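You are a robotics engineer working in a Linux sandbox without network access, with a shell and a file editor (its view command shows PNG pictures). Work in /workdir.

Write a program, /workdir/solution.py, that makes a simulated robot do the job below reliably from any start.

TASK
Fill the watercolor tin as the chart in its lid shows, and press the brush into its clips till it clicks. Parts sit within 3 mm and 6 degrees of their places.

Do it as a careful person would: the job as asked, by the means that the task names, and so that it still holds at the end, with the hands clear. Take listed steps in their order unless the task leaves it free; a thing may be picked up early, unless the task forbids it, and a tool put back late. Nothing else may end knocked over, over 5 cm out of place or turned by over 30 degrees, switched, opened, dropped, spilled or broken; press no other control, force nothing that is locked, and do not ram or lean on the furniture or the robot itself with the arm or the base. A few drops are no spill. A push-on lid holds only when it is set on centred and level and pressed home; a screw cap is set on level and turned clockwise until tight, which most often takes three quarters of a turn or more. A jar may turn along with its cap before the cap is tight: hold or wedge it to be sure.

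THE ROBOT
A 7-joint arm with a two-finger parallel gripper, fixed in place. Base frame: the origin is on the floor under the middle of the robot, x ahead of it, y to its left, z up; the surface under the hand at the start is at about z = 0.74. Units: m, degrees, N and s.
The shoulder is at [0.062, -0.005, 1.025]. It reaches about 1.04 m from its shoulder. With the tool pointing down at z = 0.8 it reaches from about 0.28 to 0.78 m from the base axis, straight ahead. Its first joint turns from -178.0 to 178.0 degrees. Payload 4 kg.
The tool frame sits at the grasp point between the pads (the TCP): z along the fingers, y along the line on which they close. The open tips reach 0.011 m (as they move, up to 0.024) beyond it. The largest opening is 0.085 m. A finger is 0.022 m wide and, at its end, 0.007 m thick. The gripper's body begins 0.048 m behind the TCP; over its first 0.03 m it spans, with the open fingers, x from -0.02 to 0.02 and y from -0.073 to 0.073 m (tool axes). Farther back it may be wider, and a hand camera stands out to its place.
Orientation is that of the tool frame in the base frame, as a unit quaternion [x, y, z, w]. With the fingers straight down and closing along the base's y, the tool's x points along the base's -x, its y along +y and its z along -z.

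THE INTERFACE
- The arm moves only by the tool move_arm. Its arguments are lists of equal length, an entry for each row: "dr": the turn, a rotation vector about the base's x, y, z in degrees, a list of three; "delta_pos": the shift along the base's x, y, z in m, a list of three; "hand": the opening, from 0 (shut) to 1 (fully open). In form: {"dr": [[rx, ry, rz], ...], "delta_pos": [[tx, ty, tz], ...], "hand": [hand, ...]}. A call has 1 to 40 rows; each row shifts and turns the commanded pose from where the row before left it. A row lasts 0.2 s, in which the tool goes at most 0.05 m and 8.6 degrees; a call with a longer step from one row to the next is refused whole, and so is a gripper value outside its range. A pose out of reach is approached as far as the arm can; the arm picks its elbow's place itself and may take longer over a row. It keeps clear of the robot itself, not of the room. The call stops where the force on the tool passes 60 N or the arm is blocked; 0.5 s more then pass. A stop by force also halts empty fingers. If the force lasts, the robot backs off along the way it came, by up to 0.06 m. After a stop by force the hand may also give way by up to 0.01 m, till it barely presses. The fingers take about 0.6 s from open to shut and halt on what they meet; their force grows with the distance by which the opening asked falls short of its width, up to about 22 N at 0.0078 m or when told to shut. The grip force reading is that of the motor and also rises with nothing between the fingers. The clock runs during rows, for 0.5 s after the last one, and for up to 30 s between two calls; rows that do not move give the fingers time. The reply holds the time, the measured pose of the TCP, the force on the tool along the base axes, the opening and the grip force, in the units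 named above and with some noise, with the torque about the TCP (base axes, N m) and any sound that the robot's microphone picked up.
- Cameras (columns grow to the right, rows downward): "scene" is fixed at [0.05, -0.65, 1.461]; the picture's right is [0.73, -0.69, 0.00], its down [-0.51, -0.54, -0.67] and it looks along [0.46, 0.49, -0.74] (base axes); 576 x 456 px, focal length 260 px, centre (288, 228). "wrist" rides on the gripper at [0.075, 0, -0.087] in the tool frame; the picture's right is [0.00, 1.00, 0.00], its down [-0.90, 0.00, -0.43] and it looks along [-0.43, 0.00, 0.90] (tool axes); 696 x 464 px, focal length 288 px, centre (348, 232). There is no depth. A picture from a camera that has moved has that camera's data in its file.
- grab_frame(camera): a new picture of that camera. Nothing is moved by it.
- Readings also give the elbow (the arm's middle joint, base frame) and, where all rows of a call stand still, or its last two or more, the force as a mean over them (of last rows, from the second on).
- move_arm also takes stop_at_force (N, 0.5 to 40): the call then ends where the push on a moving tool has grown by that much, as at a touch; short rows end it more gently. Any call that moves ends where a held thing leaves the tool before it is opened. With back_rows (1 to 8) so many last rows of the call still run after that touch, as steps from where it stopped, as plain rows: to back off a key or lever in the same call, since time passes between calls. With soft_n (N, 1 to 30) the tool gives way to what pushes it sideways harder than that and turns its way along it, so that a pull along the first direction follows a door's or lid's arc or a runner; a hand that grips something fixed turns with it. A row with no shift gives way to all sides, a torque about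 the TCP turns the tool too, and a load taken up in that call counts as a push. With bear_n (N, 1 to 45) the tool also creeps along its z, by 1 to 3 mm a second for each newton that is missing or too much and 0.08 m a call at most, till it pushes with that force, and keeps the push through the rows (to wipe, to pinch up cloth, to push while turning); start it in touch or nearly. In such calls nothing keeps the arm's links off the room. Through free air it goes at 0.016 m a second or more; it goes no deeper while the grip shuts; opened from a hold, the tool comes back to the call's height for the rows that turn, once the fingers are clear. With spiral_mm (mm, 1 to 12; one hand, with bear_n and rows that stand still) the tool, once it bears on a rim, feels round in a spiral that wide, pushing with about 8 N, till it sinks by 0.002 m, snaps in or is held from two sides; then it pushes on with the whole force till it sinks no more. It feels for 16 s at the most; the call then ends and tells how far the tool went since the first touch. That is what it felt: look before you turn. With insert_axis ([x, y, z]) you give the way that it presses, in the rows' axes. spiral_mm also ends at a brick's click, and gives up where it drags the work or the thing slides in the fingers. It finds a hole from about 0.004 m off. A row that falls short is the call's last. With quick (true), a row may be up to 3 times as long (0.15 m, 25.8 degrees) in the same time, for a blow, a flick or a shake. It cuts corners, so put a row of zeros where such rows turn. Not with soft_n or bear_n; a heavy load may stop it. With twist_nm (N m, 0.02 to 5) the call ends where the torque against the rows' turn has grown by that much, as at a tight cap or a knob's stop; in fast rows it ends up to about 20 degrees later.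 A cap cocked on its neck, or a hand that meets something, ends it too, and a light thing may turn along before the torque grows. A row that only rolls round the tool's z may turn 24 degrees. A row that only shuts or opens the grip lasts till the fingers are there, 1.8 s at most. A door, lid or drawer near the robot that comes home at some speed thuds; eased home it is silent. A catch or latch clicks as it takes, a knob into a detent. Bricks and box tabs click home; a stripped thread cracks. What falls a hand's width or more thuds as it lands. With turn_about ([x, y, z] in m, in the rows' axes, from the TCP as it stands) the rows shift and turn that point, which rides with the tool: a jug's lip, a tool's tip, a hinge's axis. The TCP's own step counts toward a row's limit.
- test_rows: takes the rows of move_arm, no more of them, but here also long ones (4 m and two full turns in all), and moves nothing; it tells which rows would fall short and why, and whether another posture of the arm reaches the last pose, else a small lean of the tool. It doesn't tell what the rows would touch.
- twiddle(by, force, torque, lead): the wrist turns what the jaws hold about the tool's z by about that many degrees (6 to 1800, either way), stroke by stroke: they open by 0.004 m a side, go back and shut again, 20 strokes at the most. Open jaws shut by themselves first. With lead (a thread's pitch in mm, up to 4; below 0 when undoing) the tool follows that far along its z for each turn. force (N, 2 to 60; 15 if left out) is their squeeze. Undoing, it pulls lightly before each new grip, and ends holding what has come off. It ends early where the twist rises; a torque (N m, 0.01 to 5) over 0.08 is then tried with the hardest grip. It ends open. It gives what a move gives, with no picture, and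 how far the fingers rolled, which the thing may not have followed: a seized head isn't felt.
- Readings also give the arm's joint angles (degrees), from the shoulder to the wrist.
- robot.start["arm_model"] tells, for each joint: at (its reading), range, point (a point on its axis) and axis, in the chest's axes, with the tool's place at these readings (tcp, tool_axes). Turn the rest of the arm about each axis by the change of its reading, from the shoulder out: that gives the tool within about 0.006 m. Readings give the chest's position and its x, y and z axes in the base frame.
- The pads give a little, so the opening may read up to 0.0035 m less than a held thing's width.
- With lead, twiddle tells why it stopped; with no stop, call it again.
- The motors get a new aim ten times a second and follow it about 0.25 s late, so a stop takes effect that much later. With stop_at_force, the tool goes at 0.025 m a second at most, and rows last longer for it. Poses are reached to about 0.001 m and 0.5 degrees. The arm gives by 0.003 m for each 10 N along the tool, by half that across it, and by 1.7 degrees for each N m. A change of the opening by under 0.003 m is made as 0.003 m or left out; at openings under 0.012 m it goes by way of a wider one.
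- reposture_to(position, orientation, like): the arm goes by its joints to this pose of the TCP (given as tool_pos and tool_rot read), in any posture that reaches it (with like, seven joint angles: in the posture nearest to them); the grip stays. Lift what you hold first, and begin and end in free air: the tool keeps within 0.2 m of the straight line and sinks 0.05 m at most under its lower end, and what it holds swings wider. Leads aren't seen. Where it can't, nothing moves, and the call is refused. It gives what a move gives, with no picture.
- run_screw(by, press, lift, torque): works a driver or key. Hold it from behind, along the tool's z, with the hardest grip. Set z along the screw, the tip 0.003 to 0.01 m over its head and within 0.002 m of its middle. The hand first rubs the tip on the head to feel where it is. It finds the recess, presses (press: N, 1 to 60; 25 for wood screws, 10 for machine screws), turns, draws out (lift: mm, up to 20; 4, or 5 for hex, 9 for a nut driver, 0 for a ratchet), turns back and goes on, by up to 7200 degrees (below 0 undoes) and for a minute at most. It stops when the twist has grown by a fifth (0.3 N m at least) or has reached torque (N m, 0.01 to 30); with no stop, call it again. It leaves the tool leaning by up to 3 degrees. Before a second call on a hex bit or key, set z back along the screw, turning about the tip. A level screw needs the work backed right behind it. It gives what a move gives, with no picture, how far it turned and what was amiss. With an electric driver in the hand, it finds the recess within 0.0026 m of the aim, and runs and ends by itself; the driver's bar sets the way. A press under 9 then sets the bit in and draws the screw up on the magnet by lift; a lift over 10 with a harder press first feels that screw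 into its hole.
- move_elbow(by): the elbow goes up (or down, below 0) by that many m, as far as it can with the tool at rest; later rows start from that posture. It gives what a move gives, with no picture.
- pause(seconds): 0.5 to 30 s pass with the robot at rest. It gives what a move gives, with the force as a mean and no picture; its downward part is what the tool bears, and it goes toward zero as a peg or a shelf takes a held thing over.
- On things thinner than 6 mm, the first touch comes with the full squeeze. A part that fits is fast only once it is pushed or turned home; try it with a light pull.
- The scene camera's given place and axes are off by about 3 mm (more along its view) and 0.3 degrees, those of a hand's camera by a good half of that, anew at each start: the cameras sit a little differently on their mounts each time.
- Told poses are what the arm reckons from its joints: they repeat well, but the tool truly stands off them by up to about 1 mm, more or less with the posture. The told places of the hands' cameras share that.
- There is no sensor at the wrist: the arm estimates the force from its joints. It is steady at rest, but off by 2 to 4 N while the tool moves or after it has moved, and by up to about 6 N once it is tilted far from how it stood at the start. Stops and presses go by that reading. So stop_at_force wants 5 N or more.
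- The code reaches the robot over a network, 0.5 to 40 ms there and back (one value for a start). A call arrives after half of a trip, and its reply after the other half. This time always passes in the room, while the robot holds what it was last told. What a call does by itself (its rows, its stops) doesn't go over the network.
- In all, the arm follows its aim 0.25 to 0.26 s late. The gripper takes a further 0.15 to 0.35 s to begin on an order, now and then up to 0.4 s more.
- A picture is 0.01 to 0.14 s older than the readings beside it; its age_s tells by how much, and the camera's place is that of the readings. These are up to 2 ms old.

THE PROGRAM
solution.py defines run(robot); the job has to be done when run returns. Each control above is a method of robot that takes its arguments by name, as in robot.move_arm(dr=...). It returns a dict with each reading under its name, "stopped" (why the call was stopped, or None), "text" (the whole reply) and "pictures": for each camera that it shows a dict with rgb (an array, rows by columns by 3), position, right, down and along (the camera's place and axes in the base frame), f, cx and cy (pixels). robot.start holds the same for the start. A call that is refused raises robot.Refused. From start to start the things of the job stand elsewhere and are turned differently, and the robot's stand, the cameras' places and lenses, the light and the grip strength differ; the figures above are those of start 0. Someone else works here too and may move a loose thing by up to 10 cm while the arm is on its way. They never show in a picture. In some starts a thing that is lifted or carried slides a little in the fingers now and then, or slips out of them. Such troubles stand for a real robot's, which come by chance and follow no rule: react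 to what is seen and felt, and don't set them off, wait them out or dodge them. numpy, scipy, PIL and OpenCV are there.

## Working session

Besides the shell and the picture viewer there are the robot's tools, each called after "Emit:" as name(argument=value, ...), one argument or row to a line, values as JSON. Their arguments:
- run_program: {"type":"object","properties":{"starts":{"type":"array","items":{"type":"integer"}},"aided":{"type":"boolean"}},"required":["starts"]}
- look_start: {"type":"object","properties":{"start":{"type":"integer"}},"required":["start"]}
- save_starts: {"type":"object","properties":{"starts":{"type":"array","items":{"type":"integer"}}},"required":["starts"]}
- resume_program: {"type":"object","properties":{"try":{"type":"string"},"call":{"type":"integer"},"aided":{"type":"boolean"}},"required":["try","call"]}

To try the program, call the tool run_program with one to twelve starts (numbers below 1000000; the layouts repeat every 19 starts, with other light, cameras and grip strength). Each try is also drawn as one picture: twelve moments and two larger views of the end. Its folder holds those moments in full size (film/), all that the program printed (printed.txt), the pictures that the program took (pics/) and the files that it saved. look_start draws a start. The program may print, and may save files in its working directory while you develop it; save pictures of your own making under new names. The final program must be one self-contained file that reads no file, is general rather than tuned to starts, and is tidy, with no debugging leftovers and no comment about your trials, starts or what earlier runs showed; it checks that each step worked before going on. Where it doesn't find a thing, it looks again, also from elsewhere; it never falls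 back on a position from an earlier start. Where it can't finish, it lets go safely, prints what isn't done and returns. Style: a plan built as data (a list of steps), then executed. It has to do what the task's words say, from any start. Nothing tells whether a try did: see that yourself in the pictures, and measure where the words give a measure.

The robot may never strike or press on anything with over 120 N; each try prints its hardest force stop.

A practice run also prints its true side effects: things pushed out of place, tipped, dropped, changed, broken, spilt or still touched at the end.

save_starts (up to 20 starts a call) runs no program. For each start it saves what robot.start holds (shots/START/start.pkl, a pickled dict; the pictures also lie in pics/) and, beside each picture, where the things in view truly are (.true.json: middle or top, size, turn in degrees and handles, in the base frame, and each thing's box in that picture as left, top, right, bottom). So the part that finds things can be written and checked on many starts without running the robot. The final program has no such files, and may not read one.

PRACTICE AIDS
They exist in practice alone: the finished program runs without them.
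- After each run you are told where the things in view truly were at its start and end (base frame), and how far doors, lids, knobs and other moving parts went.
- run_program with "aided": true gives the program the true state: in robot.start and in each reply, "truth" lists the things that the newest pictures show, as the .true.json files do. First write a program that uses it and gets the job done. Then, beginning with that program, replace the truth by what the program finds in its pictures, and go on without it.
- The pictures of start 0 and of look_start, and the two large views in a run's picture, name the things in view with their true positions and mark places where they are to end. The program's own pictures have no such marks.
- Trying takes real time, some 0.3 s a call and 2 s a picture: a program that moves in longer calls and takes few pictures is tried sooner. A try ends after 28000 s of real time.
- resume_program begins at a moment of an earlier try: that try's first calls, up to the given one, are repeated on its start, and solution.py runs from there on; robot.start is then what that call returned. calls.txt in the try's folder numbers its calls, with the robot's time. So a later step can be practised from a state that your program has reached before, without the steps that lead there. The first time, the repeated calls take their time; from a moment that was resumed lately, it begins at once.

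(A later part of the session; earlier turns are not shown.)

```bash
cd /workdir; ls; wc -l src/*; cat build.sh; cat tmp/dev.py
```

```text
build.sh
lib0.py
lib1.py
lib2.py
pics
runs
shots
solution.py
src
start0
tmp
  141 src/1_geometry.py
  166 src/2_things.py
  150 src/3_vision.py
  236 src/4_finding.py
  158 src/5_arm.py
  219 src/6_table.py
  392 src/7_job.py
 1462 total
#!/bin/bash
cd /workdir
if [ "$1" = clean ]; then cat src/[0-9]*.py > solution.py; else cat src/[0-9]*.py tmp/dev.py > solution.py; [ -n "$1" ] && echo "$1" >> solution.py; fi
python3 -c "import ast;ast.parse(open('solution.py').read())" && wc -l solution.py


# ================= DEV
import pickle as _pk, time as _tm, traceback as _tb
np.set_printoptions(suppress=True, linewidth=200)
_D = dict(name='', truth={}, n=0, call=0, t=0, step=None, rec=[])
def log(*a):
    with open('log.txt', 'a') as f: print(f"[{_D['call']} t{_D['t']:.0f} p{_D['n']}]", *a, file=f)
class _Spy:
    def __init__(s, r): s.r = r; s.start = r.start; s.Refused = r.Refused
    def __getattr__(s, name):
        def call(**kw):
            o = getattr(s.r, name)(**kw); _D['call'] += 1; _D['t'] = o.get('t', _D['t'])
            if name == 'grab_frame':
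                _D['n'] += 1; _D['now'] = {x['name']: x for x in o.get('truth', [])}; _D['truth'].update(_D['now']); _D['pic'] = o['pictures']['wrist']
            else:
                j = o.get('joint angles')
                if o.get('stopped') or o.get('heard'): log('   ', 'STOP', str(o.get('stopped')).replace('the force on the tool changed by as much as was asked', 'F').replace('stopped in ', '').split(';')[0], o.get('heard'), o.get('force'), o.get('tool_pos'))
                if j and (abs(j[2]) > 80 or abs(j[4]) > 100 or o['elbow'][2] < 1.03 or j[5] < 0 or abs(j[6]) > 165): log('    joints', j, o['elbow'])
                with open('moves.txt', 'a') as f: print(_D['call'], o.get('t'), len(kw.get('dr', [])), o.get('tool_pos'), j, o.get('finger_gap'), o.get('grasp_force'), o.get('force'), file=f)
            return o
        return call
_NAMES = [n + ' watercolor pan' for n in 'white yellow orange red pink purple blue teal green brown grey black'.split()] + ['yellow lifting sponge', 'small mixing cup', 'watercolor brush']
def _tr(): 
    t = _D.get('now', {}).get(_D['name']); return t and (t['centre'], t.get('yaw'), t.get('tilt'))
def _fmt(P): return f"{np.round(P.p * 1000, 1)} {np.round(Rotation.from_matrix(P.R).as_euler('ZYX', degrees=True), 1)}"
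def _keep(tag, job, **kw):
    pic = dict(_D['pic']); pic['rgb'] = cv2.imencode('.png', np.asarray(pic['rgb']))[1] if _SAVE else None
    _D['rec'].append(dict(tag=tag, n=_D['n'], name=_D['name'], pic=pic, tool=(job.arm.pose.p, job.arm.pose.R), gap=job.arm.gap, truth=_D.get('now'), tin=(job.table.tin.p, job.table.tin.R), seated=[_D['plan'].index(s) for s in job.table.seated], **kw))
_SAVE = True
def _wrap(cls, name):
    def deco(f):
        old = getattr(cls, name); setattr(cls, name, lambda self, *a, **k: f(old, self, *a, **k))
    return deco
@_wrap(Job, 'attempt')
def _(old, self, step):
    _D['name'] = _NAMES[_D['plan'].index(step)]; log('==', _D['name'])
    try: return old(self, step)
    except Setback as e: log('  SETBACK', e); raise
@_wrap(Job, 'search')
def _(old, self, step):
    log('  SEARCH', self.last_places.get(step)); return old(self, step)
@_wrap(Job, 'look')
def _(old, self):
    v = old(self); _keep(_D.get('tag') or _ins.currentframe().f_back.f_back.f_code.co_name, self, held=self.held and (self.held.p, self.held.R)); return v
@_wrap(Job, 'survey_tin')
def _(old, self):
    _D['tag'] = 'tin%d' % _D['n']
    try: r = old(self)
    finally: _D['tag'] = None
    log('  survey_tin', _fmt(self.table.tin), len(r)); _D['views'] = r; return r
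@_wrap(Job, 'search_tin')
def _(old, self, step):
    t0 = _tm.process_time(); r = old(self, step); s = self.table.part_for(step); t = _D['truth'].get(_D['name'])
    ok = s is not None and t and np.linalg.norm(s.middle - t['centre']) < 0.004
    log('  STRAY', 'ok' if ok else 'BAD', s and (np.round(s.middle * 1000, 1), round(s.pose.yaw), round(s.pose.tilt), round(s.quality, 2), s.stray), 'truth', t and (t['centre'], t['yaw'], t['tilt']), 'cpu', round(_tm.process_time() - t0))
    return r
@_wrap(Job, 'insert')
def _(old, self, step):
    if _DROP and _D.setdefault('drops', []).count(step) < _DROP:
        _D['drops'].append(step); g = _D.setdefault('rng', np.random.default_rng(int(self.table.tin.p[1] * 1e5) % 1000 + _SEED)); tb = self.table
        for _ in range(50):
            xy = (g.uniform(-.15, .15), g.uniform(-.08, .21)) if g.random() < .6 else step.place.p[:2] + g.normal(0, .015, 2)
            goal = tb.tin @ flat(*xy, CARRY_Z, tb.placings(step, self.held)[0].yaw + g.normal(0, 15)) @ self.held.inverse()
            if reachable(goal) and to_polar(goal)[0] > .27: break
        self.travel(goal); self.arm.grip(self.arm.gap + .015); raise Setback('injected drop')
    return old(self, step)
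@_wrap(Job, 'measure_tin')
def _(old, self, view, covers=()):
    r = old(self, view, covers); _D.setdefault('tq', []).append(round(_D['q'], 2))
    if r is None: log('  TIN LOST', _D['q'])
    return r
_fit, _examine = fit, examine
def fit(*a, **k):
    r = _fit(*a, **k); _D['q'] = r[1]; return r
def examine(*a, **k):
    _D['seen'] = _examine(*a, **k); return _D['seen']
@_wrap(Job, 'approach')
def _(old, self, step):
    s = old(self, step); log('  seen', np.round(s.middle * 1000, 1), round(s.pose.yaw, 1), 'q', round(s.quality, 2), 'truth', _tr(), 'mis', step.kind is PAN and round(mismatch(s.colours[0], step.swatch), 2)); return s
@_wrap(Table, 'choose_grasp')
def _(old, self, step, seen):
    t = _tm.process_time(); g = old(self, step, seen); log('  grasp', list(vars(g).values()), 'r', round(to_polar(seen.pose)[0], 3), 'room', round(1000 * self.room(g.tool(seen), g.opening(seen.kind), self.obstacles(seen.middle, seen)), 1), 'cpu', round(_tm.process_time() - t, 1)); return g
@_wrap(Job, 'measure_held')
def _(old, self, view, kind):
    a = self.held; _D['rec'][-1]['tag'] = 'held'; r = old(self, view, kind)
    log('  held change', _fmt(a.inverse() @ self.held), 'gap', self.arm.gap, 'mid', np.round((view.tool @ self.held).carry((0, 0, kind.size[2] / 2)) * 1000, 1), 'truth', _tr()); return r
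@_wrap(Job, 'set_aside')
def _(old, self, step):
    log('  ASIDE'); return old(self, step)
@_wrap(Arm, 'lower')
def _(old, self, z):
    a = self.aim; r = old(self, z); log('  lower', round(r * 1000, 1), 'drift', np.round((self.pose.p - a.p)[:2] * 1000, 1), 'F', self.push); return r
@_wrap(Job, 'in_place')
def _(old, self, step, views):
    _D['name'] = _NAMES[_D['plan'].index(step)]; r = old(self, step, views); seen = _D['seen']; t = _D['truth'].get(_D['name'])
    log('  in_place', len(views), step.kind.name, r, _fmt((self.table.tin @ step.place).inverse() @ seen.pose), 'q', round(seen.quality, 2), 'mis', round(seen.unlike(step.swatch), 2) if step.kind is PAN else 0, 'truth', t and (t['centre'], t['yaw'], t['tilt']), _D['name'][:6]); return r
_LOOP = 0
@_wrap(Job, 'execute')
def _(old, self, plan):
    self.table.plan = _D['plan'] = plan; c = self.calibration; _D['cal'] = (c.correction.p, c.correction.R, c.grey); _D['chart'] = [s.swatch for s in plan]
    log('survey tin', _fmt(self.table.tin), 'cal', _fmt(c.correction), c.grey, 'loose', len(self.table.loose), 'missing', [_NAMES[i] for i, s in enumerate(plan) if self.table.part_for(s) is None])
    if _ONLY is None: return old(self, plan)
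    if _PRE: self.inspect()
    plan = [s for i, s in enumerate(plan) if i in _ONLY]
    if not _LOOP:
        for s in plan: self.carry_out(s)
        return []
    step = plan[0]; tb = self.table; g = np.random.default_rng(int(tb.tin.p[1] * 1e5) % 1000)
    for k in range(_LOOP):
        try:
            self.trim = np.array([[0, 2.8, -2.8][k % 3] * MM * _OFF, 0, 0])
            try: self.attempt(step)
            except Setback as e:
                if 'sit' not in str(e): self.recover(step); continue
            if k in (1, 2, 3): self.survey_tin(); self.in_place(step, _D['views'])
            if k == _LOOP - 1: break
            t = _D['truth'][_D['name']]; tb.loose = [s for s in tb.loose if s.kind is not step.kind]
            tb.note([Sighting(step.kind, flat(*t['centre'][:2], t['centre'][2] - .009, t['yaw']), stray=True)])
            self.pick(step); tool = self.arm.aim
            for _ in range(50):
                goal = from_polar(np.r_[g.uniform(.4, .68), g.uniform(-45, 45), tool.p[2], g.uniform(-90, 90), 0, 0])
                if reachable(goal) and tb.card_room(goal.p) > .15: break
            self.travel(goal); self.set_aside(step)
        except Setback as e: log('  LOOP SETBACK', e); self.recover(step)
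    return []
_OFF = 1
_PRE = 0
_SEED = 0
import inspect as _ins
_run = run
_ONLY = None
_DROP = 0
def run(robot):
    try: _run(_Spy(robot))
    except Exception: log(_tb.format_exc()); print('EXC', _tb.format_exc()[-300:])
    log('END cpu', round(_tm.process_time()), 'tin q', np.percentile(_D.get('tq', [0]), [0, 5, 50]))
    _pk.dump(dict(rec=_D['rec'], cal=_D.get('cal'), chart=_D.get('chart')), open('rec.pkl', 'wb'))
```

```bash
cd /workdir; cat src/5_arm.py src/6_table.py src/7_job.py
```

```text
# ---------------------------------------------------------------- the arm

SHOULDER = np.array([0.062, -0.005, 1.025])
WRIST_LENGTH = 0.3095
WRIST_REACH = 0.716
TWIST_LIMIT = 150
TOUCH_N = 6


def hand_turn(yaw, pitch=0.0, roll=0.0):
    """Fingers down and the camera's side toward `yaw`; a pitch swings the fingers to that side."""
    return turn(yaw, -pitch, 180 + roll)


def to_polar(pose):
    """Radius, bearing and height about the shoulder, the hand's twist, and its lean as two angles."""
    x, y, _ = pose.p - SHOULDER
    bearing = math.degrees(math.atan2(y, x))
    axes = turn(-bearing) @ pose.R
    lean = least_turn(-UP, axes[:, 2])
    twist = Pose(R=lean.as_matrix().T @ axes).yaw
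    return np.r_[math.hypot(x, y), bearing, pose.p[2], twist, lean.as_rotvec(degrees=True)[:2]]


def from_polar(polar):
    radius, bearing, z, twist, *lean = polar
    place = SHOULDER * (1, 1, 0) + turn(bearing) @ (radius, 0.0, z)
    lean = Rotation.from_rotvec([*lean, 0.0], degrees=True).as_matrix()
    return Pose(place, turn(bearing) @ lean @ hand_turn(twist))


def reachable(tool):
    wrist = tool.p - WRIST_LENGTH * tool.R[:, 2]
    return np.linalg.norm(wrist - SHOULDER) <= WRIST_REACH and abs(to_polar(tool)[3]) <= TWIST_LIMIT


def in_rows(pose_at, stride):
    """Cuts a path, given as a function from 0 to 1, into rows that are short enough."""
    for count in itertools.count(1):
        poses = [pose_at(k / count) for k in range(count + 1)]
        if all(np.linalg.norm(b.p - a.p) <= stride and np.linalg.norm(a.turn_to(b)) <= 8
               for a, b in zip(poses, poses[1:])):
            return poses[1:]


def swing(stops, stride):
    """The rows that swing the tool round the shoulder through some polar poses."""
    return [pose for a, b in zip(stops, stops[1:])
            for pose in in_rows(lambda share: from_polar(a + share * (b - a)), stride)]


def between(a, b, share):
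    spin = Rotation.from_rotvec(share * a.turn_to(b), degrees=True).as_matrix()
    return Pose(a.p + share * (b.p - a.p), spin @ a.R)


class Arm:
    """Moves the tool, and keeps track of the pose that it was last told to take."""

    def __init__(self, robot):
        self.robot = robot
        self.heard = ""
        self._read(robot.start)
        self.aim = self.pose
        self.opening = min(self.gap, FULL_OPENING)

    def _read(self, reply):
        self.pose = Pose(reply["tool_pos"], Rotation.from_quat(reply["tool_rot"]).as_matrix())
        self.gap = reply["finger_gap"]
        self.holds = self.gap > 0.004 and reply["grasp_force"] > 0.7
        self.push = reply["force"][2]
        self.joints = reply["joint angles"]
        self.stopped = reply["stopped"]
        self.heard += str(reply.get("heard") or "")

    def _order(self, control, goal, **arguments):
        try:
            self._read(control(**arguments))
        except self.robot.Refused as refusal:
            raise Setback(f"the robot refused: {refusal}") from refusal
        self.aim = self.pose if self.stopped else goal

    def _send(self, poses, **options):
        for first in range(0, len(poses), 40):
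            path = [self.aim] + poses[first:first + 40]
            rows = list(zip(path, path[1:]))
            self._order(self.robot.move_arm, path[-1],
                        dr=[a.turn_to(b).tolist() for a, b in rows],
                        delta_pos=[(b.p - a.p).tolist() for a, b in rows],
                        hand=[self.opening / FULL_OPENING] * len(rows), **options)
            if self.stopped:
                break

    def reposture(self, goal):
        """Goes to a pose with the elbow up and all joints far from their limits."""
        _, bearing, _, twist, *_ = to_polar(goal).tolist()
        self._order(self.robot.reposture_to, goal, position=goal.p.tolist(),
                    orientation=Rotation.from_matrix(goal.R).as_quat().tolist(),
                    like=[bearing, 20.0, 0.0, 100.0, 0.0, 55.0, twist])

    def polar(self):
        polar, last_joint = to_polar(self.aim), self.joints[6]
        polar[3] = last_joint + wrap(polar[3] - last_joint)
        return polar

    def follow(self, poses):
        """Goes through free air."""
        self._send(poses + poses[-1:])
        if self.stopped:
            raise Setback(f"the arm was stopped: {self.stopped}")
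        if np.linalg.norm(self.pose.p - self.aim.p) > 0.008 or np.linalg.norm(self.pose.turn_to(self.aim)) > 4:
            self.aim = self.pose
            raise Setback("the arm fell short")

    def line(self, goal, stride=0.025):
        self.follow(in_rows(lambda share: between(self.aim, goal, share), stride))

    def rise(self, height):
        self.line(self.aim.shifted(UP * height))

    def settle(self, goal, tolerance=0.0003):
        """Goes to a pose close by, and trims away what the arm is off."""
        self.line(goal)
        for _ in range(5):
            shift, spin = goal.p - self.pose.p, self.pose.turn_to(goal)
            if np.linalg.norm(shift[:2]) < tolerance and abs(shift[2]) < 0.0007 and np.linalg.norm(spin) < 0.7:
                break
            trim = Rotation.from_rotvec(0.6 * spin, degrees=True).as_matrix()
            self.follow([Pose(self.aim.p + 0.55 * shift, trim @ self.aim.R)])
            self.aim = goal

    def lower(self, z):
        """Goes down to a height, or till it touches something. Tells how far above it ended."""
        start = self.aim
        goal = start.shifted(UP * (z - start.p[2]))
        self._send(in_rows(lambda share: between(start, goal, share), 0.004), stop_at_force=TOUCH_N)
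        return self.pose.p[2] - z

    def press(self, depth):
        """Bears down on what it touches; the arm gives, so the force grows with the depth."""
        self._send([self.aim.shifted(-UP * depth)])

    def grip(self, opening):
        self.opening = min(max(opening, 0.0), FULL_OPENING)
        self._send([self.aim])

    def clasp(self, opening):
        """Closes on a part, and gives a soft one time to settle between the pads."""
        self.grip(opening)
        for _ in range(4):
            self._send([self.aim] * 3)
            if not self.stopped:
                break

    def picture(self):
        return self.robot.grab_frame(camera="wrist")["pictures"]["wrist"], self.pose, self.gap


# ---------------------------------------------------------------- the plan

@dataclass(eq=False)
class Step:
    """One part and the place in the tin where it belongs."""
    name: str
    kind: Kind
    place: Pose
    swatch: np.ndarray = None
    trouble: str = ""


def build_plan(chart):
    """The chart shows the tray as it lies in the lid: its far row is the row at the hinge."""
    plan = []
    for ((x, y), swatch), number in zip(zip(SWATCHES, chart), itertools.cycle(range(1, 7))):
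        row, row_y = ("hinge", ROW_Y) if y > LID_Y else ("front", -ROW_Y)
        plan.append(Step(f"pan {number} of the {row} row", PAN, Pose((x, row_y, FLOOR_Z)), swatch))
    return plan + [Step("the sponge", SPONGE, Pose((END_X, -ROW_Y, FLOOR_Z))),
                   Step("the cup", CUP, Pose((END_X, ROW_Y, FLOOR_Z))),
                   Step("the brush", BRUSH, Pose((BRUSH_X, 0.0, CLIP_Z)))]


# ---------------------------------------------------------------- what lies on the table

SAFE_RADIUS = 0.58
CARRY_Z = 0.033
ARM_POINTS = np.concatenate([grid((0.06, 0.10), (-0.045, 0.0, 0.045), (-0.13, -0.075))] + [
    circle(0, 0, z, 0.047, 8)[:, 0] for z in np.linspace(-0.31, -0.10, 6)])


@functools.lru_cache
def hand_points(gap):
    blocks = [grid(np.linspace(x0, x1, 7), np.linspace(y0, y1, 3), np.linspace(z0, z1, 4))
              for x0, x1, y0, y1, z0, z1 in hand_blocks(gap)]
    return np.concatenate(blocks + [ARM_POINTS])


@dataclass
class Grasp:
    """A way to take a part: turns in degrees, lengths in metres."""
    side: float     # from the part's x to the camera's side of the hand
    pitch: float
    roll: float
    slide: float    # off the part's middle, along the pads
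    higher: float
    margin: float   # between each open pad and the part

    def width(self, kind):
        if kind is CUP:
            return kind.size[1]
        return float(np.abs(turn(self.side)[:, 1]) @ kind.size)

    def opening(self, kind):
        return round(self.width(kind) + 2 * self.margin, 3)

    def fits_tin(self, kind):
        """Whether the part can go straight into its place when it is held so."""
        square = kind is CUP or self.side % 180 == 0
        return square and abs(self.pitch) <= 10 and (kind is BRUSH or self.roll == 0)

    def cost(self, kind):
        skew = 0 if kind is CUP else abs(wrap(self.side, 90))
        return (10 * (not self.fits_tin(kind)) + 0.12 * abs(self.pitch) + 0.25 * abs(self.roll) + 0.2 * skew
                + (0.3 * abs(self.slide) + 0.5 * self.higher - 0.4 * self.margin) / MM)

    def tool(self, seen):
        kind, width = seen.kind, self.width(seen.kind)
        axes = hand_turn(seen.pose.yaw + self.side, self.pitch, self.roll)
        if kind is BRUSH:
            hold = np.array([self.slide, 0.0, tip_reach(width) - kind.size[2] / 2 + kind.tips_at])
            return Pose(seen.middle - axes @ hold, axes)
        hold = axes @ (self.slide, 0.0, tip_reach(width) - 0.005)
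        sink = max(-(grid((-0.011, 0.011), (-gap / 2 - 0.007, gap / 2 + 0.007), [tip_reach(gap)]) @ axes[2]).min()
                   for gap in (width, self.opening(kind)))
        tips = kind.tips_at if abs(self.pitch) <= 10 and self.roll == 0 else 0.003
        z = seen.middle[2] - kind.size[2] / 2 + tips + self.higher + sink
        return Pose((*(seen.middle - hold)[:2], z), axes)


def grasps(kind):
    if kind is BRUSH:
        turns = itertools.product((0, 180), (0, 6, -6), (0, 8, -8, 16, -16, 24, -24, 32, -32))
    else:
        sides = range(0, 360, 15) if kind is CUP else [
            side + skew for side in (0, 90, 180, 270) for skew in (0, 10, -10, 20, -20)]
        turns = itertools.product(sides, (0, 5, -5, 10, -10, *range(16, 62, 5)), (0, 6, -6))
    return [Grasp(*angles, slide, higher, margin) for angles in turns for slide in (0, 0.005, -0.005)
            for higher in ((0,) if kind is BRUSH else (0, 0.003)) for margin in (0.006, 0.0035)]


class Table:
    """What has been seen on the table, and where that leaves room for the hand."""

    def __init__(self, tin, card):
        self.tin, self.card = tin, card
        self.plan = []
        self.seated = []    # the steps whose parts are in their places
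        self.loose = []     # the sightings of parts that are not
        self.rest = []      # the brush's rest as a box, once the brush is off it

    def note(self, sightings):
        """Takes in new sightings; a part that lies where it lay keeps its earlier colours."""
        for seen in sightings:
            for old in self.loose:
                if old.kind is seen.kind and apart(old.pose, seen.pose) < 0.012:
                    seen.colours += old.colours
            self.loose = [old for old in self.loose if apart(old.pose, seen.pose) > 0.02] + [seen]

    def forget(self, seen):
        self.loose = [other for other in self.loose if other is not seen]

    def part_for(self, step):
        """The loose part that belongs to a step, if one has been seen."""
        parts = [seen for seen in self.loose if seen.kind is step.kind]
        if step.kind is not PAN or not parts:
            return max(parts, key=lambda seen: seen.quality, default=None)
        steps = [other for other in self.plan if other.kind is PAN]
        costs = np.array([[seen.unlike(other.swatch) for seen in parts] for other in steps])
        costs[costs > costs.min(axis=0) + 0.15] = MISMATCH_LIMIT
        costs[[other in self.seated for other in steps]] = MISMATCH_LIMIT
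        for row, column in zip(*linear_sum_assignment(np.minimum(costs, MISMATCH_LIMIT))):
            if steps[row] is step and costs[row, column] < MISMATCH_LIMIT:
                return parts[column]
        return None

    def seated_boxes(self):
        return [Box(self.tin @ step.place, step.kind.size) for step in self.seated]

    def obstacles(self, near, without=None):
        boxes = tin_blocks(self.tin) + self.seated_boxes() + self.rest
        for seen in self.loose:
            if seen is not without:
                boxes.append(Box(seen.pose, (0.18, 0.03, 0.01)) if seen.kind is BRUSH else seen.box)
        return [box for box in boxes if box.distance(near) < 0.2]

    def card_room(self, points):
        cells = MAP_PLANE.local(points)[..., :2].reshape(-1, 2) / MAP_PITCH + (np.array(MAP_SIZE) - 1) / 2
        return float(sample(self.card, cells, outside=1.0).min())

    def room(self, tool, gap, boxes):
        """How far the hand stays from the boxes and, with a wide margin, from the card."""
        points = tool.carry(hand_points(gap))
        low = points[points[:, 2] < TABLE_Z + 0.045]
        return min([box.distance(low).min() for box in boxes if len(low)] + [self.card_room(points) - 0.012])

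    def choose_grasp(self, step, seen):
        """The plainest grasp that the arm reaches with room to spare, else the roomiest one."""
        kind, boxes = seen.kind, self.obstacles(seen.middle, without=seen)
        bearing = to_polar(seen.pose)[1]

        @functools.cache
        def side_cost(side):
            slope = math.degrees(abs(turn(seen.pose.yaw + side)[:, 1] @ seen.pose.R[:, 2]))
            return 0.008 * abs(wrap(seen.pose.yaw + side - bearing)) + 0.7 * max(slope - 5, 0)

        best, best_room = None, -0.001
        for grasp in sorted(grasps(kind), key=lambda way: way.cost(kind) + side_cost(way.side)):
            tool = grasp.tool(seen)
            if reachable(tool) and (kind is not BRUSH or self.placings(step, held_by(tool, seen))):
                room = min(self.room(tool, gap, boxes) for gap in (grasp.opening(kind), round(grasp.width(kind), 3)))
                if room >= 0.002:
                    return grasp
                if room > best_room:
                    best, best_room = grasp, room
        if best is None:
            raise Setback("the hand finds no room at it")
        return best

    def placings(self, step, held):
        """The ways round in which the held part can go into its place, the handiest first."""
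        ways = []
        for flip in (0,) if step.kind is BRUSH else (0, 180):
            place = step.place @ flat(0, 0, 0, flip)
            tool = self.tin @ place @ held.inverse()
            square = abs(held.R[1, 1]) > 0.97 and tool.tilt < 16 and abs(held.p[0]) < 0.013
            if (square or step.kind is BRUSH) and reachable(tool) and self.card_room(tool.carry(ARM_POINTS)) > 0.012:
                ways.append((abs(to_polar(tool)[3]), place))
        return [place for _, place in sorted(ways, key=lambda way: way[0])]

    def free_spot(self, tool, held, kind):
        """The tool's pose for setting the held part down, level and within easy reach."""
        polar, spots = to_polar(tool), []
        footprint = grid(np.linspace(-0.5, 0.5, 9), (-0.5, 0.5), [0]) * kind.size
< truncated lines 345-451 >
            chart = read_chart(views, tin)
            if quality > 0.45 and chart is not None:
                self.table = Table(flat(*tin.p[:2], TABLE_Z, tin.yaw), find_card(brightness, tin))
                for view in views:
                    self.observe(view)
                return chart
        raise Setback("the tin and its chart are not to be seen")

    def observe(self, view):
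        """Notes the loose parts that a view shows on the table."""
        table, tin = self.table, tin_box(self.table.tin)
        table.note(find_parts(view, lambda point: tin.distance(point) > 0 and table.card_room(point) > 0.01
                              and to_polar(Pose(point))[0] < 1.0))

    def measure_tin(self, view, covers=()):
        """The tin as this very view shows it, so that the camera's errors cancel; None if it does not."""
        view = view.without(box.corners(0.001) for box in [*self.table.seated_boxes(), *covers])
        tin, quality = max((fit([view], tin_outline, self.table.tin @ Pose((x * MM, y * MM, 0)),
                                (3, 3, 1, 0.3, 0.3, 1), (8, 5, 3, 2, 2)) for x, y in PUSHES),
                           key=lambda found: found[1])
        return tin if quality > 0.5 else None

    def matched(self, views, covers=()):
        """The views that show the tin, each moved so that they agree on where it is."""
        tins = [self.measure_tin(view, covers) for view in views]
        return [view.moved(self.table.tin @ tin.inverse()) for view, tin in zip(views, tins) if tin is not None]

    def survey_tin(self):
        """Looks at the tray and the lid from several sides, and finds the tin anew in case it was moved."""
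        table = self.table
        views = [self.look_from(pose) for y in (0, LID_Y) for pose in lookouts_at(table.tin.carry((0, y, 0)))]
        bare = [view.without(box.corners(0.001) for box in table.seated_boxes()) for view in views]
        tin, quality = find_tin(views, table_map(views))
        tin, quality = fit(bare, tin_outline, tin, (3, 3, 1, 0.2, 0.2, 1))
        if quality > 0.4:
            table.tin = flat(*tin.p[:2], TABLE_Z, tin.yaw)
        return self.matched(views)

    def search_tin(self, step):
        table, views = self.table, self.survey_tin()
        for view in views:
            self.observe(view)
        tin, seated = tin_box(table.tin), [box.pose.p for box in table.seated_boxes()]
        strays = find_strays(views, step.kind, step.swatch, lambda point: tin.distance(point) < 0.025 and all(
            np.linalg.norm(point - place) > 0.011 for place in seated))
        best = max(strays, key=lambda seen: seen.quality, default=None)
        if best is not None and best.pose.p[2] > TABLE_Z + 0.0015:
            table.note([replace(best, stray=True)])
        return table.part_for(step) is not None

    def search_from(self, poses, step):
        for pose in poses:
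            self.observe(self.look_from(pose))
            if self.table.part_for(step) is not None:
                return True
        return False

    def search_table(self, step):
        inward, narrow = next(self.sweeps)
        return self.search_from([lookout(radius - inward, bearing * narrow, pitch, 0.30)
                                 for radius, bearing, pitch in SURVEY], step)

    def search(self, step):
        """Looks for a step's part where it was last, on the tin, and then all over the table."""
        place = self.last_places.get(step)
        on_table = place is not None and tin_box(self.table.tin).distance(place * (1, 1, 0)) > 0.03
        if not (on_table and self.search_from(lookouts_at(place), step) or self.search_tin(step)
                or self.search_table(step)):
            raise Setback("it is not to be found")

    def measure_held(self, view, kind):
        """Looks how the part sits between the pads; the further it seems to have slid, the better it must fit."""
        self.check_grip()
        pivot = view.tool @ Pose(self.held.carry((0, 0, kind.size[2] / 2)))
        taken = view.tool @ self.held
        spread = np.r_[np.abs(self.held.R.T) @ (1.2, 0.3, 1.1), np.abs(self.held.R.T) @ (0.4, 0.8, 0.8)]

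        def merit(seen):
            slid = pivot.local(seen.middle) / (1.5 * MM, 1.5 * MM, 3 * MM)
            return seen.quality - min(0.01 * (slid @ slid + np.sum(taken.turn_to(seen.pose) ** 2)), 0.2)

        slides = [Pose((x * MM, 0, z * MM), turn(pitch=pitch)) for x, z, pitch in SLIDES]
        best = max((examine([view], kind, pivot @ slide @ pivot.inverse() @ taken, spread, (6, 4, 3, 2))
                    for slide in slides), key=merit)
        if best.quality > 0.55:
            self.held = view.tool.inverse() @ best.pose

    def in_place(self, step, views):
        """Whether the views show the step's part down in its place."""
        kind, place = step.kind, self.table.tin @ step.place

        def above_tray(view, pose):
            return {channel: edges[edges[:, 0, 2] > TRAY_Z - FLOOR_Z + 0.002]
                    for channel, edges in kind.outline(view, pose).items()}

        seen = examine(views, replace(kind, outline=above_tray), place, (2, 2, 3, 6, 6, 4), (5, 4, 3, 2, 2))
        seen.kind = kind
        off, middle = place.inverse() @ seen.pose, place.local(seen.middle) - UP * kind.size[2] / 2
        proud = Box(off, kind.size).corners()[:, 2].max() - kind.size[2]
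        return (plausible(views, seen) and np.linalg.norm(middle[:2]) < 0.002 and middle[2] > -0.0025
                and proud < 0.0035 and (kind is CUP or abs(off.yaw) < 6)
                and (kind is not PAN or seen.unlike(step.swatch) < MISMATCH_LIMIT))

    # -- handling

    def check_grip(self):
        if not self.arm.holds:
            raise Setback("it is not between the fingers")

    def approach(self, step):
        """Brings the open hand over the step's part, and makes sure that it lies there."""
        table = self.table
        for _ in range(5):
            lost = table.part_for(step) is None
            if lost:
                self.search(step)
            seen = table.part_for(step)
            self.last_places[step] = seen.middle
            grasp = table.choose_grasp(step, seen)
            self.arm.opening = max(grasp.opening(step.kind), 0.056)
            self.travel(grasp.tool(seen).shifted(UP * HOVER))
            if seen.stray:
                return seen
            self.observe(self.look().without_hand())
            table.forget(seen)
            fresh = table.part_for(step)
            if fresh is not None and apart(fresh.pose, seen.pose) < 0.01:
                return fresh
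            if fresh is None and lost:
                return seen
        raise Setback("it does not stay where it is seen")

    def pick(self, step):
        """Lifts the step's part. Tells whether it is held so that it can go into its place."""
        arm, table, kind = self.arm, self.table, step.kind
        seen = self.approach(step)
        grasp = table.choose_grasp(step, seen)
        table.forget(seen)
        tool = grasp.tool(seen)
        arm.opening = grasp.opening(kind)
        self.travel(tool.shifted(UP * HOVER))
        arm.settle(tool.shifted(UP * 0.025), 0.0006)
        # The round handle gets away under the pads unless they reach well below its middle.
        deeper = 0.0 if kind is not BRUSH else 0.0023 if seen.stray else 0.001
        if arm.lower(tool.p[2] - deeper) > 0.003 + deeper:
            raise Setback("a finger came down on something")
        held = held_by(arm.pose, seen)
        arm.clasp(float(np.abs(held.R[1]) @ kind.size) - kind.squeeze)
        self.check_grip()
        self.held = held
        if kind is BRUSH and not table.rest:
            table.rest = [Box(flat(*seen.pose.p[:2], TABLE_Z, seen.pose.yaw), (0.12, 0.03, REST_Z - 0.002))]
        arm.rise(max(TABLE_Z + CARRY_Z - seen.box.corners()[:, 2].min(), 0.02))
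        return (kind is BRUSH or not seen.stray) and grasp.fits_tin(kind) and bool(table.placings(step, held))

    def release(self, step):
        arm = self.arm
        width = max(arm.gap, float(np.abs(self.held.R[1]) @ step.kind.size))
        self.last_places[step], self.held = (arm.pose @ self.held).p, None
        arm.grip(width + 0.007)
        arm.rise(HOVER)

    def set_aside(self, step):
        """Sets the held part down where it can be taken again from straight above."""
        self.travel(self.table.free_spot(self.arm.aim, self.held, step.kind).shifted(UP * CARRY_Z))
        self.measure_held(self.look(), step.kind)
        part = self.arm.pose @ self.held
        spot = flat(part.p[0], part.p[1], TABLE_Z, part.yaw)
        goal = spot @ self.held.inverse()
        self.arm.line(goal.shifted(UP * 0.02))
        self.arm.lower(goal.p[2] - 0.0005)
        self.release(step)
        self.table.note([Sighting(step.kind, spot, colours=[step.swatch] if step.kind is PAN else [])])

    def insert(self, step):
        """Lowers the held part into its place. Tells whether it went in."""
        arm, table, lift = self.arm, self.table, UP * (CARRY_Z - step.place.p[2])
        place = table.placings(step, self.held)[0]
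        self.travel((table.tin @ place @ self.held.inverse()).shifted(lift))
        for x, y in NUDGES:
            view = self.look()
            self.measure_held(view, step.kind)
            tin = self.measure_tin(view.without_hand(), [Box(view.tool @ self.held, step.kind.size)])
            if tin is None or not table.placings(step, self.held):
                break
            table.tin, nudge = flat(*tin.p[:2], TABLE_Z, tin.yaw), np.array([x, y, 0]) * MM
            goal = (tin @ place @ self.held.inverse()).shifted(turn(arm.pose.yaw) @ (self.trim + nudge))
            arm.settle(goal.shifted(lift))
            if arm.lower(goal.p[2]) < 0.003:
                self.trim = np.clip(self.trim + nudge / 2, -0.8 * MM, 0.8 * MM)
                return True
            arm.line(goal.shifted(lift))
        return False

    def check_seat(self, step):
        """Looks at the released part from above and from the other row."""
        table = self.table
        views = [self.look().without_hand()]
        self.travel(self.arm.aim.shifted(table.tin.R @ (0.0, -1.8 * step.place.p[1], 0.0)))
        views = self.matched(views + [self.look().without_hand()], [Box(table.tin @ step.place, step.kind.size)])
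        if not (views and self.in_place(step, views)):
            raise Setback("it does not sit in its place")

    @property
    def clicked(self):
        return "snap" in self.arm.heard or "click" in self.arm.heard

    def press_till_click(self, most_n):
        arm, rest = self.arm, self.arm.push
        for _ in range(14):
            if self.clicked or arm.push - rest > most_n:
                break
            arm.press(0.0015)

    def click_in(self, step):
        """Presses the held brush home; if it slides in the grip, the shut fingers press on top of it."""
        arm, seat = self.arm, self.arm.aim
        self.press_till_click(16)
        arm.press(arm.aim.p[2] - seat.p[2])
        self.release(step)
        if not self.clicked:
            arm.grip(0.0)
            arm.line(seat.shifted(UP * 0.025))
            arm.lower(TABLE_Z + CLIP_Z + BRUSH.size[2] + tip_reach(0.0) - 0.003)
            self.press_till_click(30)
            arm.line(seat.shifted(UP * HOVER))
        if not self.clicked:
            raise Setback("it does not click")

    def attempt(self, step):
        """Takes the step's part, anew from above if the first grip will not do, and puts it in its place."""
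        for _ in range(3):
            if self.pick(step):
                break
            self.set_aside(step)
        else:
            raise Setback("no grip on it fits its place")
        self.arm.heard = ""
        if not self.insert(step):
            self.set_aside(step)
            self.survey_tin()
            raise Setback("it does not go into its place")
        if step.kind is BRUSH:
            self.click_in(step)
        else:
            self.release(step)
            self.check_seat(step)

    def recover(self, step):
        """Leaves the hand empty and clear of the table, whatever went wrong."""
        arm = self.arm
        with contextlib.suppress(Setback):
            if self.held is not None:
                arm.clasp(arm.opening)
                self.check_grip()
                arm.rise(max(TABLE_Z + CARRY_Z - (arm.pose @ self.held).p[2], 0.0))
                self.set_aside(step)
        with contextlib.suppress(Setback):
            if self.held is not None:
                self.last_places[step], self.held = (arm.pose @ self.held).p, None
                if arm.holds:
                    arm.lower(arm.pose.p[2] - (self.last_places[step][2] - TABLE_Z))
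            arm.grip(arm.gap + 0.007)
            arm.rise(max(TABLE_Z + 0.1 - arm.pose.p[2], 0.0))
        if abs(arm.joints[2]) > 50:
            home = lookout(0.46, to_polar(arm.pose)[1], 5)
            with contextlib.suppress(Setback):
                self.travel(home)
            with contextlib.suppress(Setback):
                arm.reposture(home)

    def carry_out(self, step):
        """Does a step, beginning again after each setback."""
        for _ in range(ATTEMPTS):
            try:
                self.attempt(step)
            except Setback as setback:
                step.trouble = str(setback)
                self.recover(step)
            else:
                self.table.seated.append(step)
                return

    def inspect(self):
        """Checks all wells once more. The brush is left as it is: it has clicked or it has not."""
        table, views = self.table, self.survey_tin()
        for step in table.plan:
            if views and step.kind is not BRUSH and self.in_place(step, views) != (step in table.seated):
                if step in table.seated:
                    table.seated.remove(step)
                    step.trouble = "it does not sit in its place"
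                else:
                    table.seated.append(step)

    def execute(self, plan):
        """Fills the wells, then clicks in the brush; an inspection follows each. Gives the steps not done."""
        self.table.plan = plan
        for steps in (plan[:-1], plan):
            for _ in range(ROUNDS):
                for step in steps:
                    if step not in self.table.seated:
                        self.carry_out(step)
                with contextlib.suppress(Setback):
                    self.inspect()
                if all(step in self.table.seated for step in steps):
                    break
        return [step for step in plan if step not in self.table.seated]


def run(robot):
    job = Job(robot)
    try:
        plan = build_plan(job.survey())
    except Setback as setback:
        print(f"Nothing is done: {setback}.")
        return
    for step in job.execute(plan):
        print(f"Not done: {step.name}; {step.trouble}.")
```

```bash
cd /workdir; sed -n 195,219p src/6_table.py; sed -n 1,100p src/7_job.py; ./build.sh '_ONLY=[14];_PRE=1;_DROP=10;ATTEMPTS=14'
```

```text
        if not spots:
            raise Setback("there is no room to set it down")
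        return max(spots, key=lambda spot: spot[0])[1]

    def route(self, start, goal, stride):
        """Swings straight to the goal where that keeps clear of the card, else draws the hand in first."""
        end = to_polar(goal)
        path = swing([start, end], stride)
        reach = np.r_[ARM_POINTS, grid([-0.09, 0.0], [-0.075, 0.075], [0.0])]
        room = [self.card_room(pose.carry(reach)) for pose in [from_polar(start)] + path]
        stretch = max(np.linalg.norm(pose.carry((0, 0, -WRIST_LENGTH)) - SHOULDER) for pose in path)
        if min(room) >= min(0.04, room[0], room[-1]) - 0.003 and stretch < WRIST_REACH + 0.008:
            return path
        z = max(start[2], end[2]) + 0.02
        inner = [np.array([min(stop[0], SAFE_RADIUS), stop[1], z, stop[3], 0.0, 0.0]) for stop in (start, end)]
        return swing([start, *inner, end], stride)


def held_by(tool, seen):
    """The part's pose in the tool's frame once the jaws have squared and centred it."""
    axes = least_turn(UP, seen.pose.R[:, 2]).as_matrix() @ turn(tool.yaw) if seen.kind is CUP else seen.pose.R
    axes, middle = tool.R.T @ axes, tool.local(seen.middle) * (1, 0, 1)
    across = axes[:, np.abs(axes[1, :2]).argmax()]
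    axes = least_turn(across, (0.0, np.sign(across[1]), 0.0)).as_matrix() @ axes
    return Pose(middle - axes[:, 2] * seen.kind.size[2] / 2, axes)


# ---------------------------------------------------------------- doing the job

HOVER = 0.07
ATTEMPTS = 5
ROUNDS = 2
# In mm: how the tin may have been pushed, and the offsets tried when a part lands on its well's rim.
PUSHES = [(0, 0), (5, 0), (-5, 0), (0, 5), (0, -5)]
NUDGES = [(0, 0), (-1.3, 0), (1.3, 0), (0, 1.3), (0, -1.3), (-2.6, 0), (2.6, 0)]
# How a held part may have slid: mm along the pads, mm along the fingers, and degrees between the pads.
SLIDES = ([(x, 0, 0) for x in (0, 3, -3, 6, -6)] + [(0, z, 0) for z in (2.5, -2.5, 5)]
          + [(0, 0, pitch) for pitch in (5, -5, 10, -10)])
SURVEY = ([(0.46, bearing, 5) for bearing in (48, 16, -16, -48)]
          + [(0.56, bearing, 22) for bearing in (-44, -15, 15, 44)]
          + [(0.62, bearing, 42) for bearing in (48, 24, 0, -24, -48)])
# Each search of the table looks from elsewhere: how far the survey is drawn in, and a factor on its bearings.
SWEEPS = [(0.0, 1.0), (0.05, 0.75), (0.02, 0.88)]


def lookout(radius, bearing, pitch, height=0.33):
    """The tool's pose that puts the camera at a place above the table."""
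    axes = hand_turn(bearing, pitch)
    camera = from_polar((radius, bearing, TABLE_Z + height, 0.0, 0.0, 0.0))
    return Pose(camera.p - axes @ CAMERA_MOUNT.p, axes)


def lookouts_at(point):
    """Poses from which the camera sees a point and its surroundings."""
    radius, bearing = to_polar(Pose(point))[:2]
    stand = float(np.clip(radius - 0.03, 0.4, 0.62))
    pitch = float(np.clip(14 + math.degrees(math.atan2(radius - stand, 0.27)), 0, 45))
    return [lookout(stand, bearing + side, pitch, 0.27) for side in (0, 12, -12)]


class Job:
    def __init__(self, robot):
        self.arm = Arm(robot)
        self.calibration = self.table = None
        self.held = None            # the held part's pose in the tool's frame
        self.trim = np.zeros(3)     # the offset, in the hand's level axes, with which parts go in best
        self.last_places = {}       # for each step, where its part was last known to be
        self.sweeps = itertools.cycle(SWEEPS)

    # -- looking

    def look(self):
        return View(*self.arm.picture(), self.calibration)

    def travel(self, goal):
        stride = 0.045 if self.held is None else 0.025
        self.arm.follow(self.table.route(self.arm.polar(), goal, stride))

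    def look_from(self, pose):
        if self.held is None:
            self.arm.opening = FULL_OPENING
        self.travel(pose)
        return self.look().without_hand()

    def survey(self):
        """Finds the tin, the card and the loose parts. Gives the colours of the chart."""
        self.arm.grip(FULL_OPENING)
        shots = []
        for height in (0.33, 0.37):
            with contextlib.suppress(Setback):
                self.arm.reposture(lookout(*SURVEY[0], height))
            for stop in SURVEY:
                with contextlib.suppress(Setback):
                    self.arm.follow(swing([self.arm.polar(), to_polar(lookout(*stop, height))], 0.045))
                shots.append(self.arm.picture())
            self.calibration = calibrate(shots)
            views = [View(*shot, self.calibration).without_hand() for shot in shots]
            brightness = table_map(views)
            tin, quality = find_tin(views, brightness)
            chart = read_chart(views, tin)
            if quality > 0.45 and chart is not None:
                self.table = Table(flat(*tin.p[:2], TABLE_Z, tin.yaw), find_card(brightness, tin))
                for view in views:
                    self.observe(view)
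                return chart
        raise Setback("the tin and its chart are not to be seen")

    def observe(self, view):
        """Notes the loose parts that a view shows on the table."""
        table, tin = self.table, tin_box(self.table.tin)
        table.note(find_parts(view, lambda point: tin.distance(point) > 0 and table.card_room(point) > 0.01
                              and to_polar(Pose(point))[0] < 1.0))

    def measure_tin(self, view, covers=()):
        """The tin as this very view shows it, so that the camera's errors cancel; None if it does not."""
        view = view.without(box.corners(0.001) for box in [*self.table.seated_boxes(), *covers])
        tin, quality = max((fit([view], tin_outline, self.table.tin @ Pose((x * MM, y * MM, 0)),
                                (3, 3, 1, 0.3, 0.3, 1), (8, 5, 3, 2, 2)) for x, y in PUSHES),
                           key=lambda found: found[1])
        return tin if quality > 0.5 else None

    def matched(self, views, covers=()):
        """The views that show the tin, each moved so that they agree on where it is."""
        tins = [self.measure_tin(view, covers) for view in views]
        return [view.moved(self.table.tin @ tin.inverse()) for view, tin in zip(views, tins) if tin is not None]
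1601 solution.py
```

Emit:
resume_program(
  try="023_start56",
  call=491,
  aided=true,
)

```text
start 56: the program ran to its end; ended at 810 s after 116 calls; force stops 0; side effects: none; picture: runs/028_start56/film.png
truly, at the start (base frame, m): watercolor tin middle [0.561, 0.089, 0.75], turned -110.0 degrees; teal watercolor pan middle [0.353, 0.305, 0.747], turned 119.0 degrees; red watercolor pan middle [0.686, 0.341, 0.747], turned 30.0 degrees; black watercolor pan middle [0.537, 0.447, 0.747], turned -163.0 degrees; yellow watercolor pan middle [0.597, 0.364, 0.747], turned 53.0 degrees; pink watercolor pan middle [0.543, 0.311, 0.747], turned 83.0 degrees; brown watercolor pan middle [0.485, 0.29, 0.747], turned 36.0 degrees; green watercolor pan middle [0.536, -0.116, 0.747], turned -91.0 degrees; white watercolor pan middle [0.581, -0.182, 0.747], turned -20.0 degrees; purple watercolor pan middle [0.842, -0.187, 0.747], turned -107.0 degrees; orange watercolor pan middle [0.411, -0.118, 0.747], turned 174.0 degrees; grey watercolor pan middle [0.585, -0.496, 0.747], turned -122.0 degrees; blue watercolor pan middle [0.784, -0.185, 0.747], turned 16.0 degrees; small mixing cup middle [0.582, -0.281, 0.749], turned 161.0 degrees; yellow lifting sponge middle [0.554, 0.529, 0.749], turned -35.0 degrees; watercolor brush middle [0.688, -0.215, 0.754], turned -62.0 degrees
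truly, at the end (base frame, m): watercolor tin middle [0.561, 0.089, 0.75], turned -110.0 degrees; teal watercolor pan middle [0.55, 0.182, 0.753], turned 70.0 degrees; red watercolor pan middle [0.604, 0.088, 0.753], turned 71.0 degrees; black watercolor pan middle [0.503, 0.049, 0.753], turned -110.0 degrees; yellow watercolor pan middle [0.628, 0.154, 0.753], turned 71.0 degrees; pink watercolor pan middle [0.592, 0.055, 0.753], turned 70.0 degrees; brown watercolor pan middle [0.526, 0.116, 0.753], turned 70.0 degrees; green watercolor pan middle [0.538, 0.148, 0.753], turned 70.0 degrees; white watercolor pan middle [0.639, 0.187, 0.753], turned 70.0 degrees; purple watercolor pan middle [0.58, 0.022, 0.753], turned -110.0 degrees; orange watercolor pan middle [0.616, 0.121, 0.753], turned -110.0 degrees; grey watercolor pan middle [0.514, 0.082, 0.753], turned 71.0 degrees; blue watercolor pan middle [0.561, 0.214, 0.753], turned 70.0 degrees; small mixing cup middle [0.562, -0.029, 0.754], turned -97.0 degrees; yellow lifting sponge middle [0.485, -0.002, 0.754], turned 70.0 degrees; watercolor brush middle [0.554, 0.11, 0.756], turned -110.0 degrees
```

```bash
cd /workdir; cut -c1-230 runs/028_start56/log.txt | grep -v in_place | head -120; cat runs/028_start56/printed.txt
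```

```text
[28 t689 p13] survey tin [560.4  88.6 740. ] [-109.6    0.     0. ] cal [-1.3 -0.9 -1.6] [-0.1 -0.1 -0.1] [147. 135. 121.] loose 1 missing ['white watercolor pan', 'yellow watercolor pan', 'orange watercolor pan', 'red watercolor 
[40 t710 p19]   survey_tin [560.4  89.2 740. ] [-109.7    0.     0. ] 6
[40 t710 p19] == watercolor brush
[40 t710 p19]   grasp [0, 0, 0, 0, 0, 0.006] r 0.662 room 71.1 cpu 0.0
[42 t714 p20]   seen [ 688.1 -214.9  754. ] -61.6 q 0.98 truth ([0.688, -0.215, 0.754], -62.0, 12) mis False
[42 t714 p20]   grasp [0, 0, 0, 0, 0, 0.006] r 0.66 room 77.1 cpu 0.0
[46 t720 p20]   lower 0.6 drift [ 0.1 -0.4] F 0.1
[51 t728 p20]   SETBACK injected drop
[55 t732 p20] == watercolor brush
[55 t732 p20]   SEARCH [0.55204346 0.13668403 0.77338121]
[67 t744 p26]   survey_tin [560.4  89.3 740. ] [-109.7    0.     0. ] 6
[67 t744 p26]   STRAY ok (array([551.4, 136.6, 766.2]), -104, 1, 0.97, True) truth ([0.552, 0.136, 0.765], -104.0, 15) cpu 7
[67 t744 p26]   grasp [180, 0, 0, 0, 0, 0.006] r 0.51 room 3.7 cpu 0.0
[68 t753 p26]   seen [551.4 136.6 766.2] -103.8 q 0.97 truth ([0.552, 0.136, 0.765], -104.0, 15) mis False
[68 t753 p26]   grasp [180, 0, 0, 0, 0, 0.006] r 0.51 room 3.7 cpu 0.0
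[71 t758 p26]   lower -0.0 drift [ 0.1 -0.4] F 0.0
[76 t763 p26]   SETBACK injected drop
[80 t767 p26] == watercolor brush
[80 t767 p26]   SEARCH [0.545419   0.11343659 0.77294615]
[92 t777 p32]   survey_tin [560.4  89.2 740. ] [-109.7    0.     0. ] 6
[92 t777 p32]   STRAY ok (array([553.2, 110.2, 757.5]), -110, 1, 0.94, True) truth ([0.554, 0.11, 0.756], -110.0, 105) cpu 9
[92 t777 p32]   SETBACK the hand finds no room at it
[94 t787 p32] == watercolor brush
[94 t787 p32]   SETBACK the hand finds no room at it
[96 t789 p32] == watercolor brush
[96 t789 p32]   SETBACK the hand finds no room at it
[98 t791 p32] == watercolor brush
[98 t791 p32]   SETBACK the hand finds no room at it
[100 t793 p32] == watercolor brush
[100 t793 p32]   SETBACK the hand finds no room at it
[102 t795 p32] == watercolor brush
[102 t795 p32]   SETBACK the hand finds no room at it
[104 t798 p32] == watercolor brush
[104 t798 p32]   SETBACK the hand finds no room at it
[106 t800 p32] == watercolor brush
[106 t800 p32]   SETBACK the hand finds no room at it
[108 t802 p32] == watercolor brush
[108 t802 p32]   SETBACK the hand finds no room at it
[110 t804 p32] == watercolor brush
[110 t804 p32]   SETBACK the hand finds no room at it
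[112 t806 p32] == watercolor brush
[112 t806 p32]   SETBACK the hand finds no room at it
[114 t808 p32] == watercolor brush
[114 t808 p32]   SETBACK the hand finds no room at it
[116 t810 p32] END cpu 35 tin q [0.83 0.83 0.97]
```

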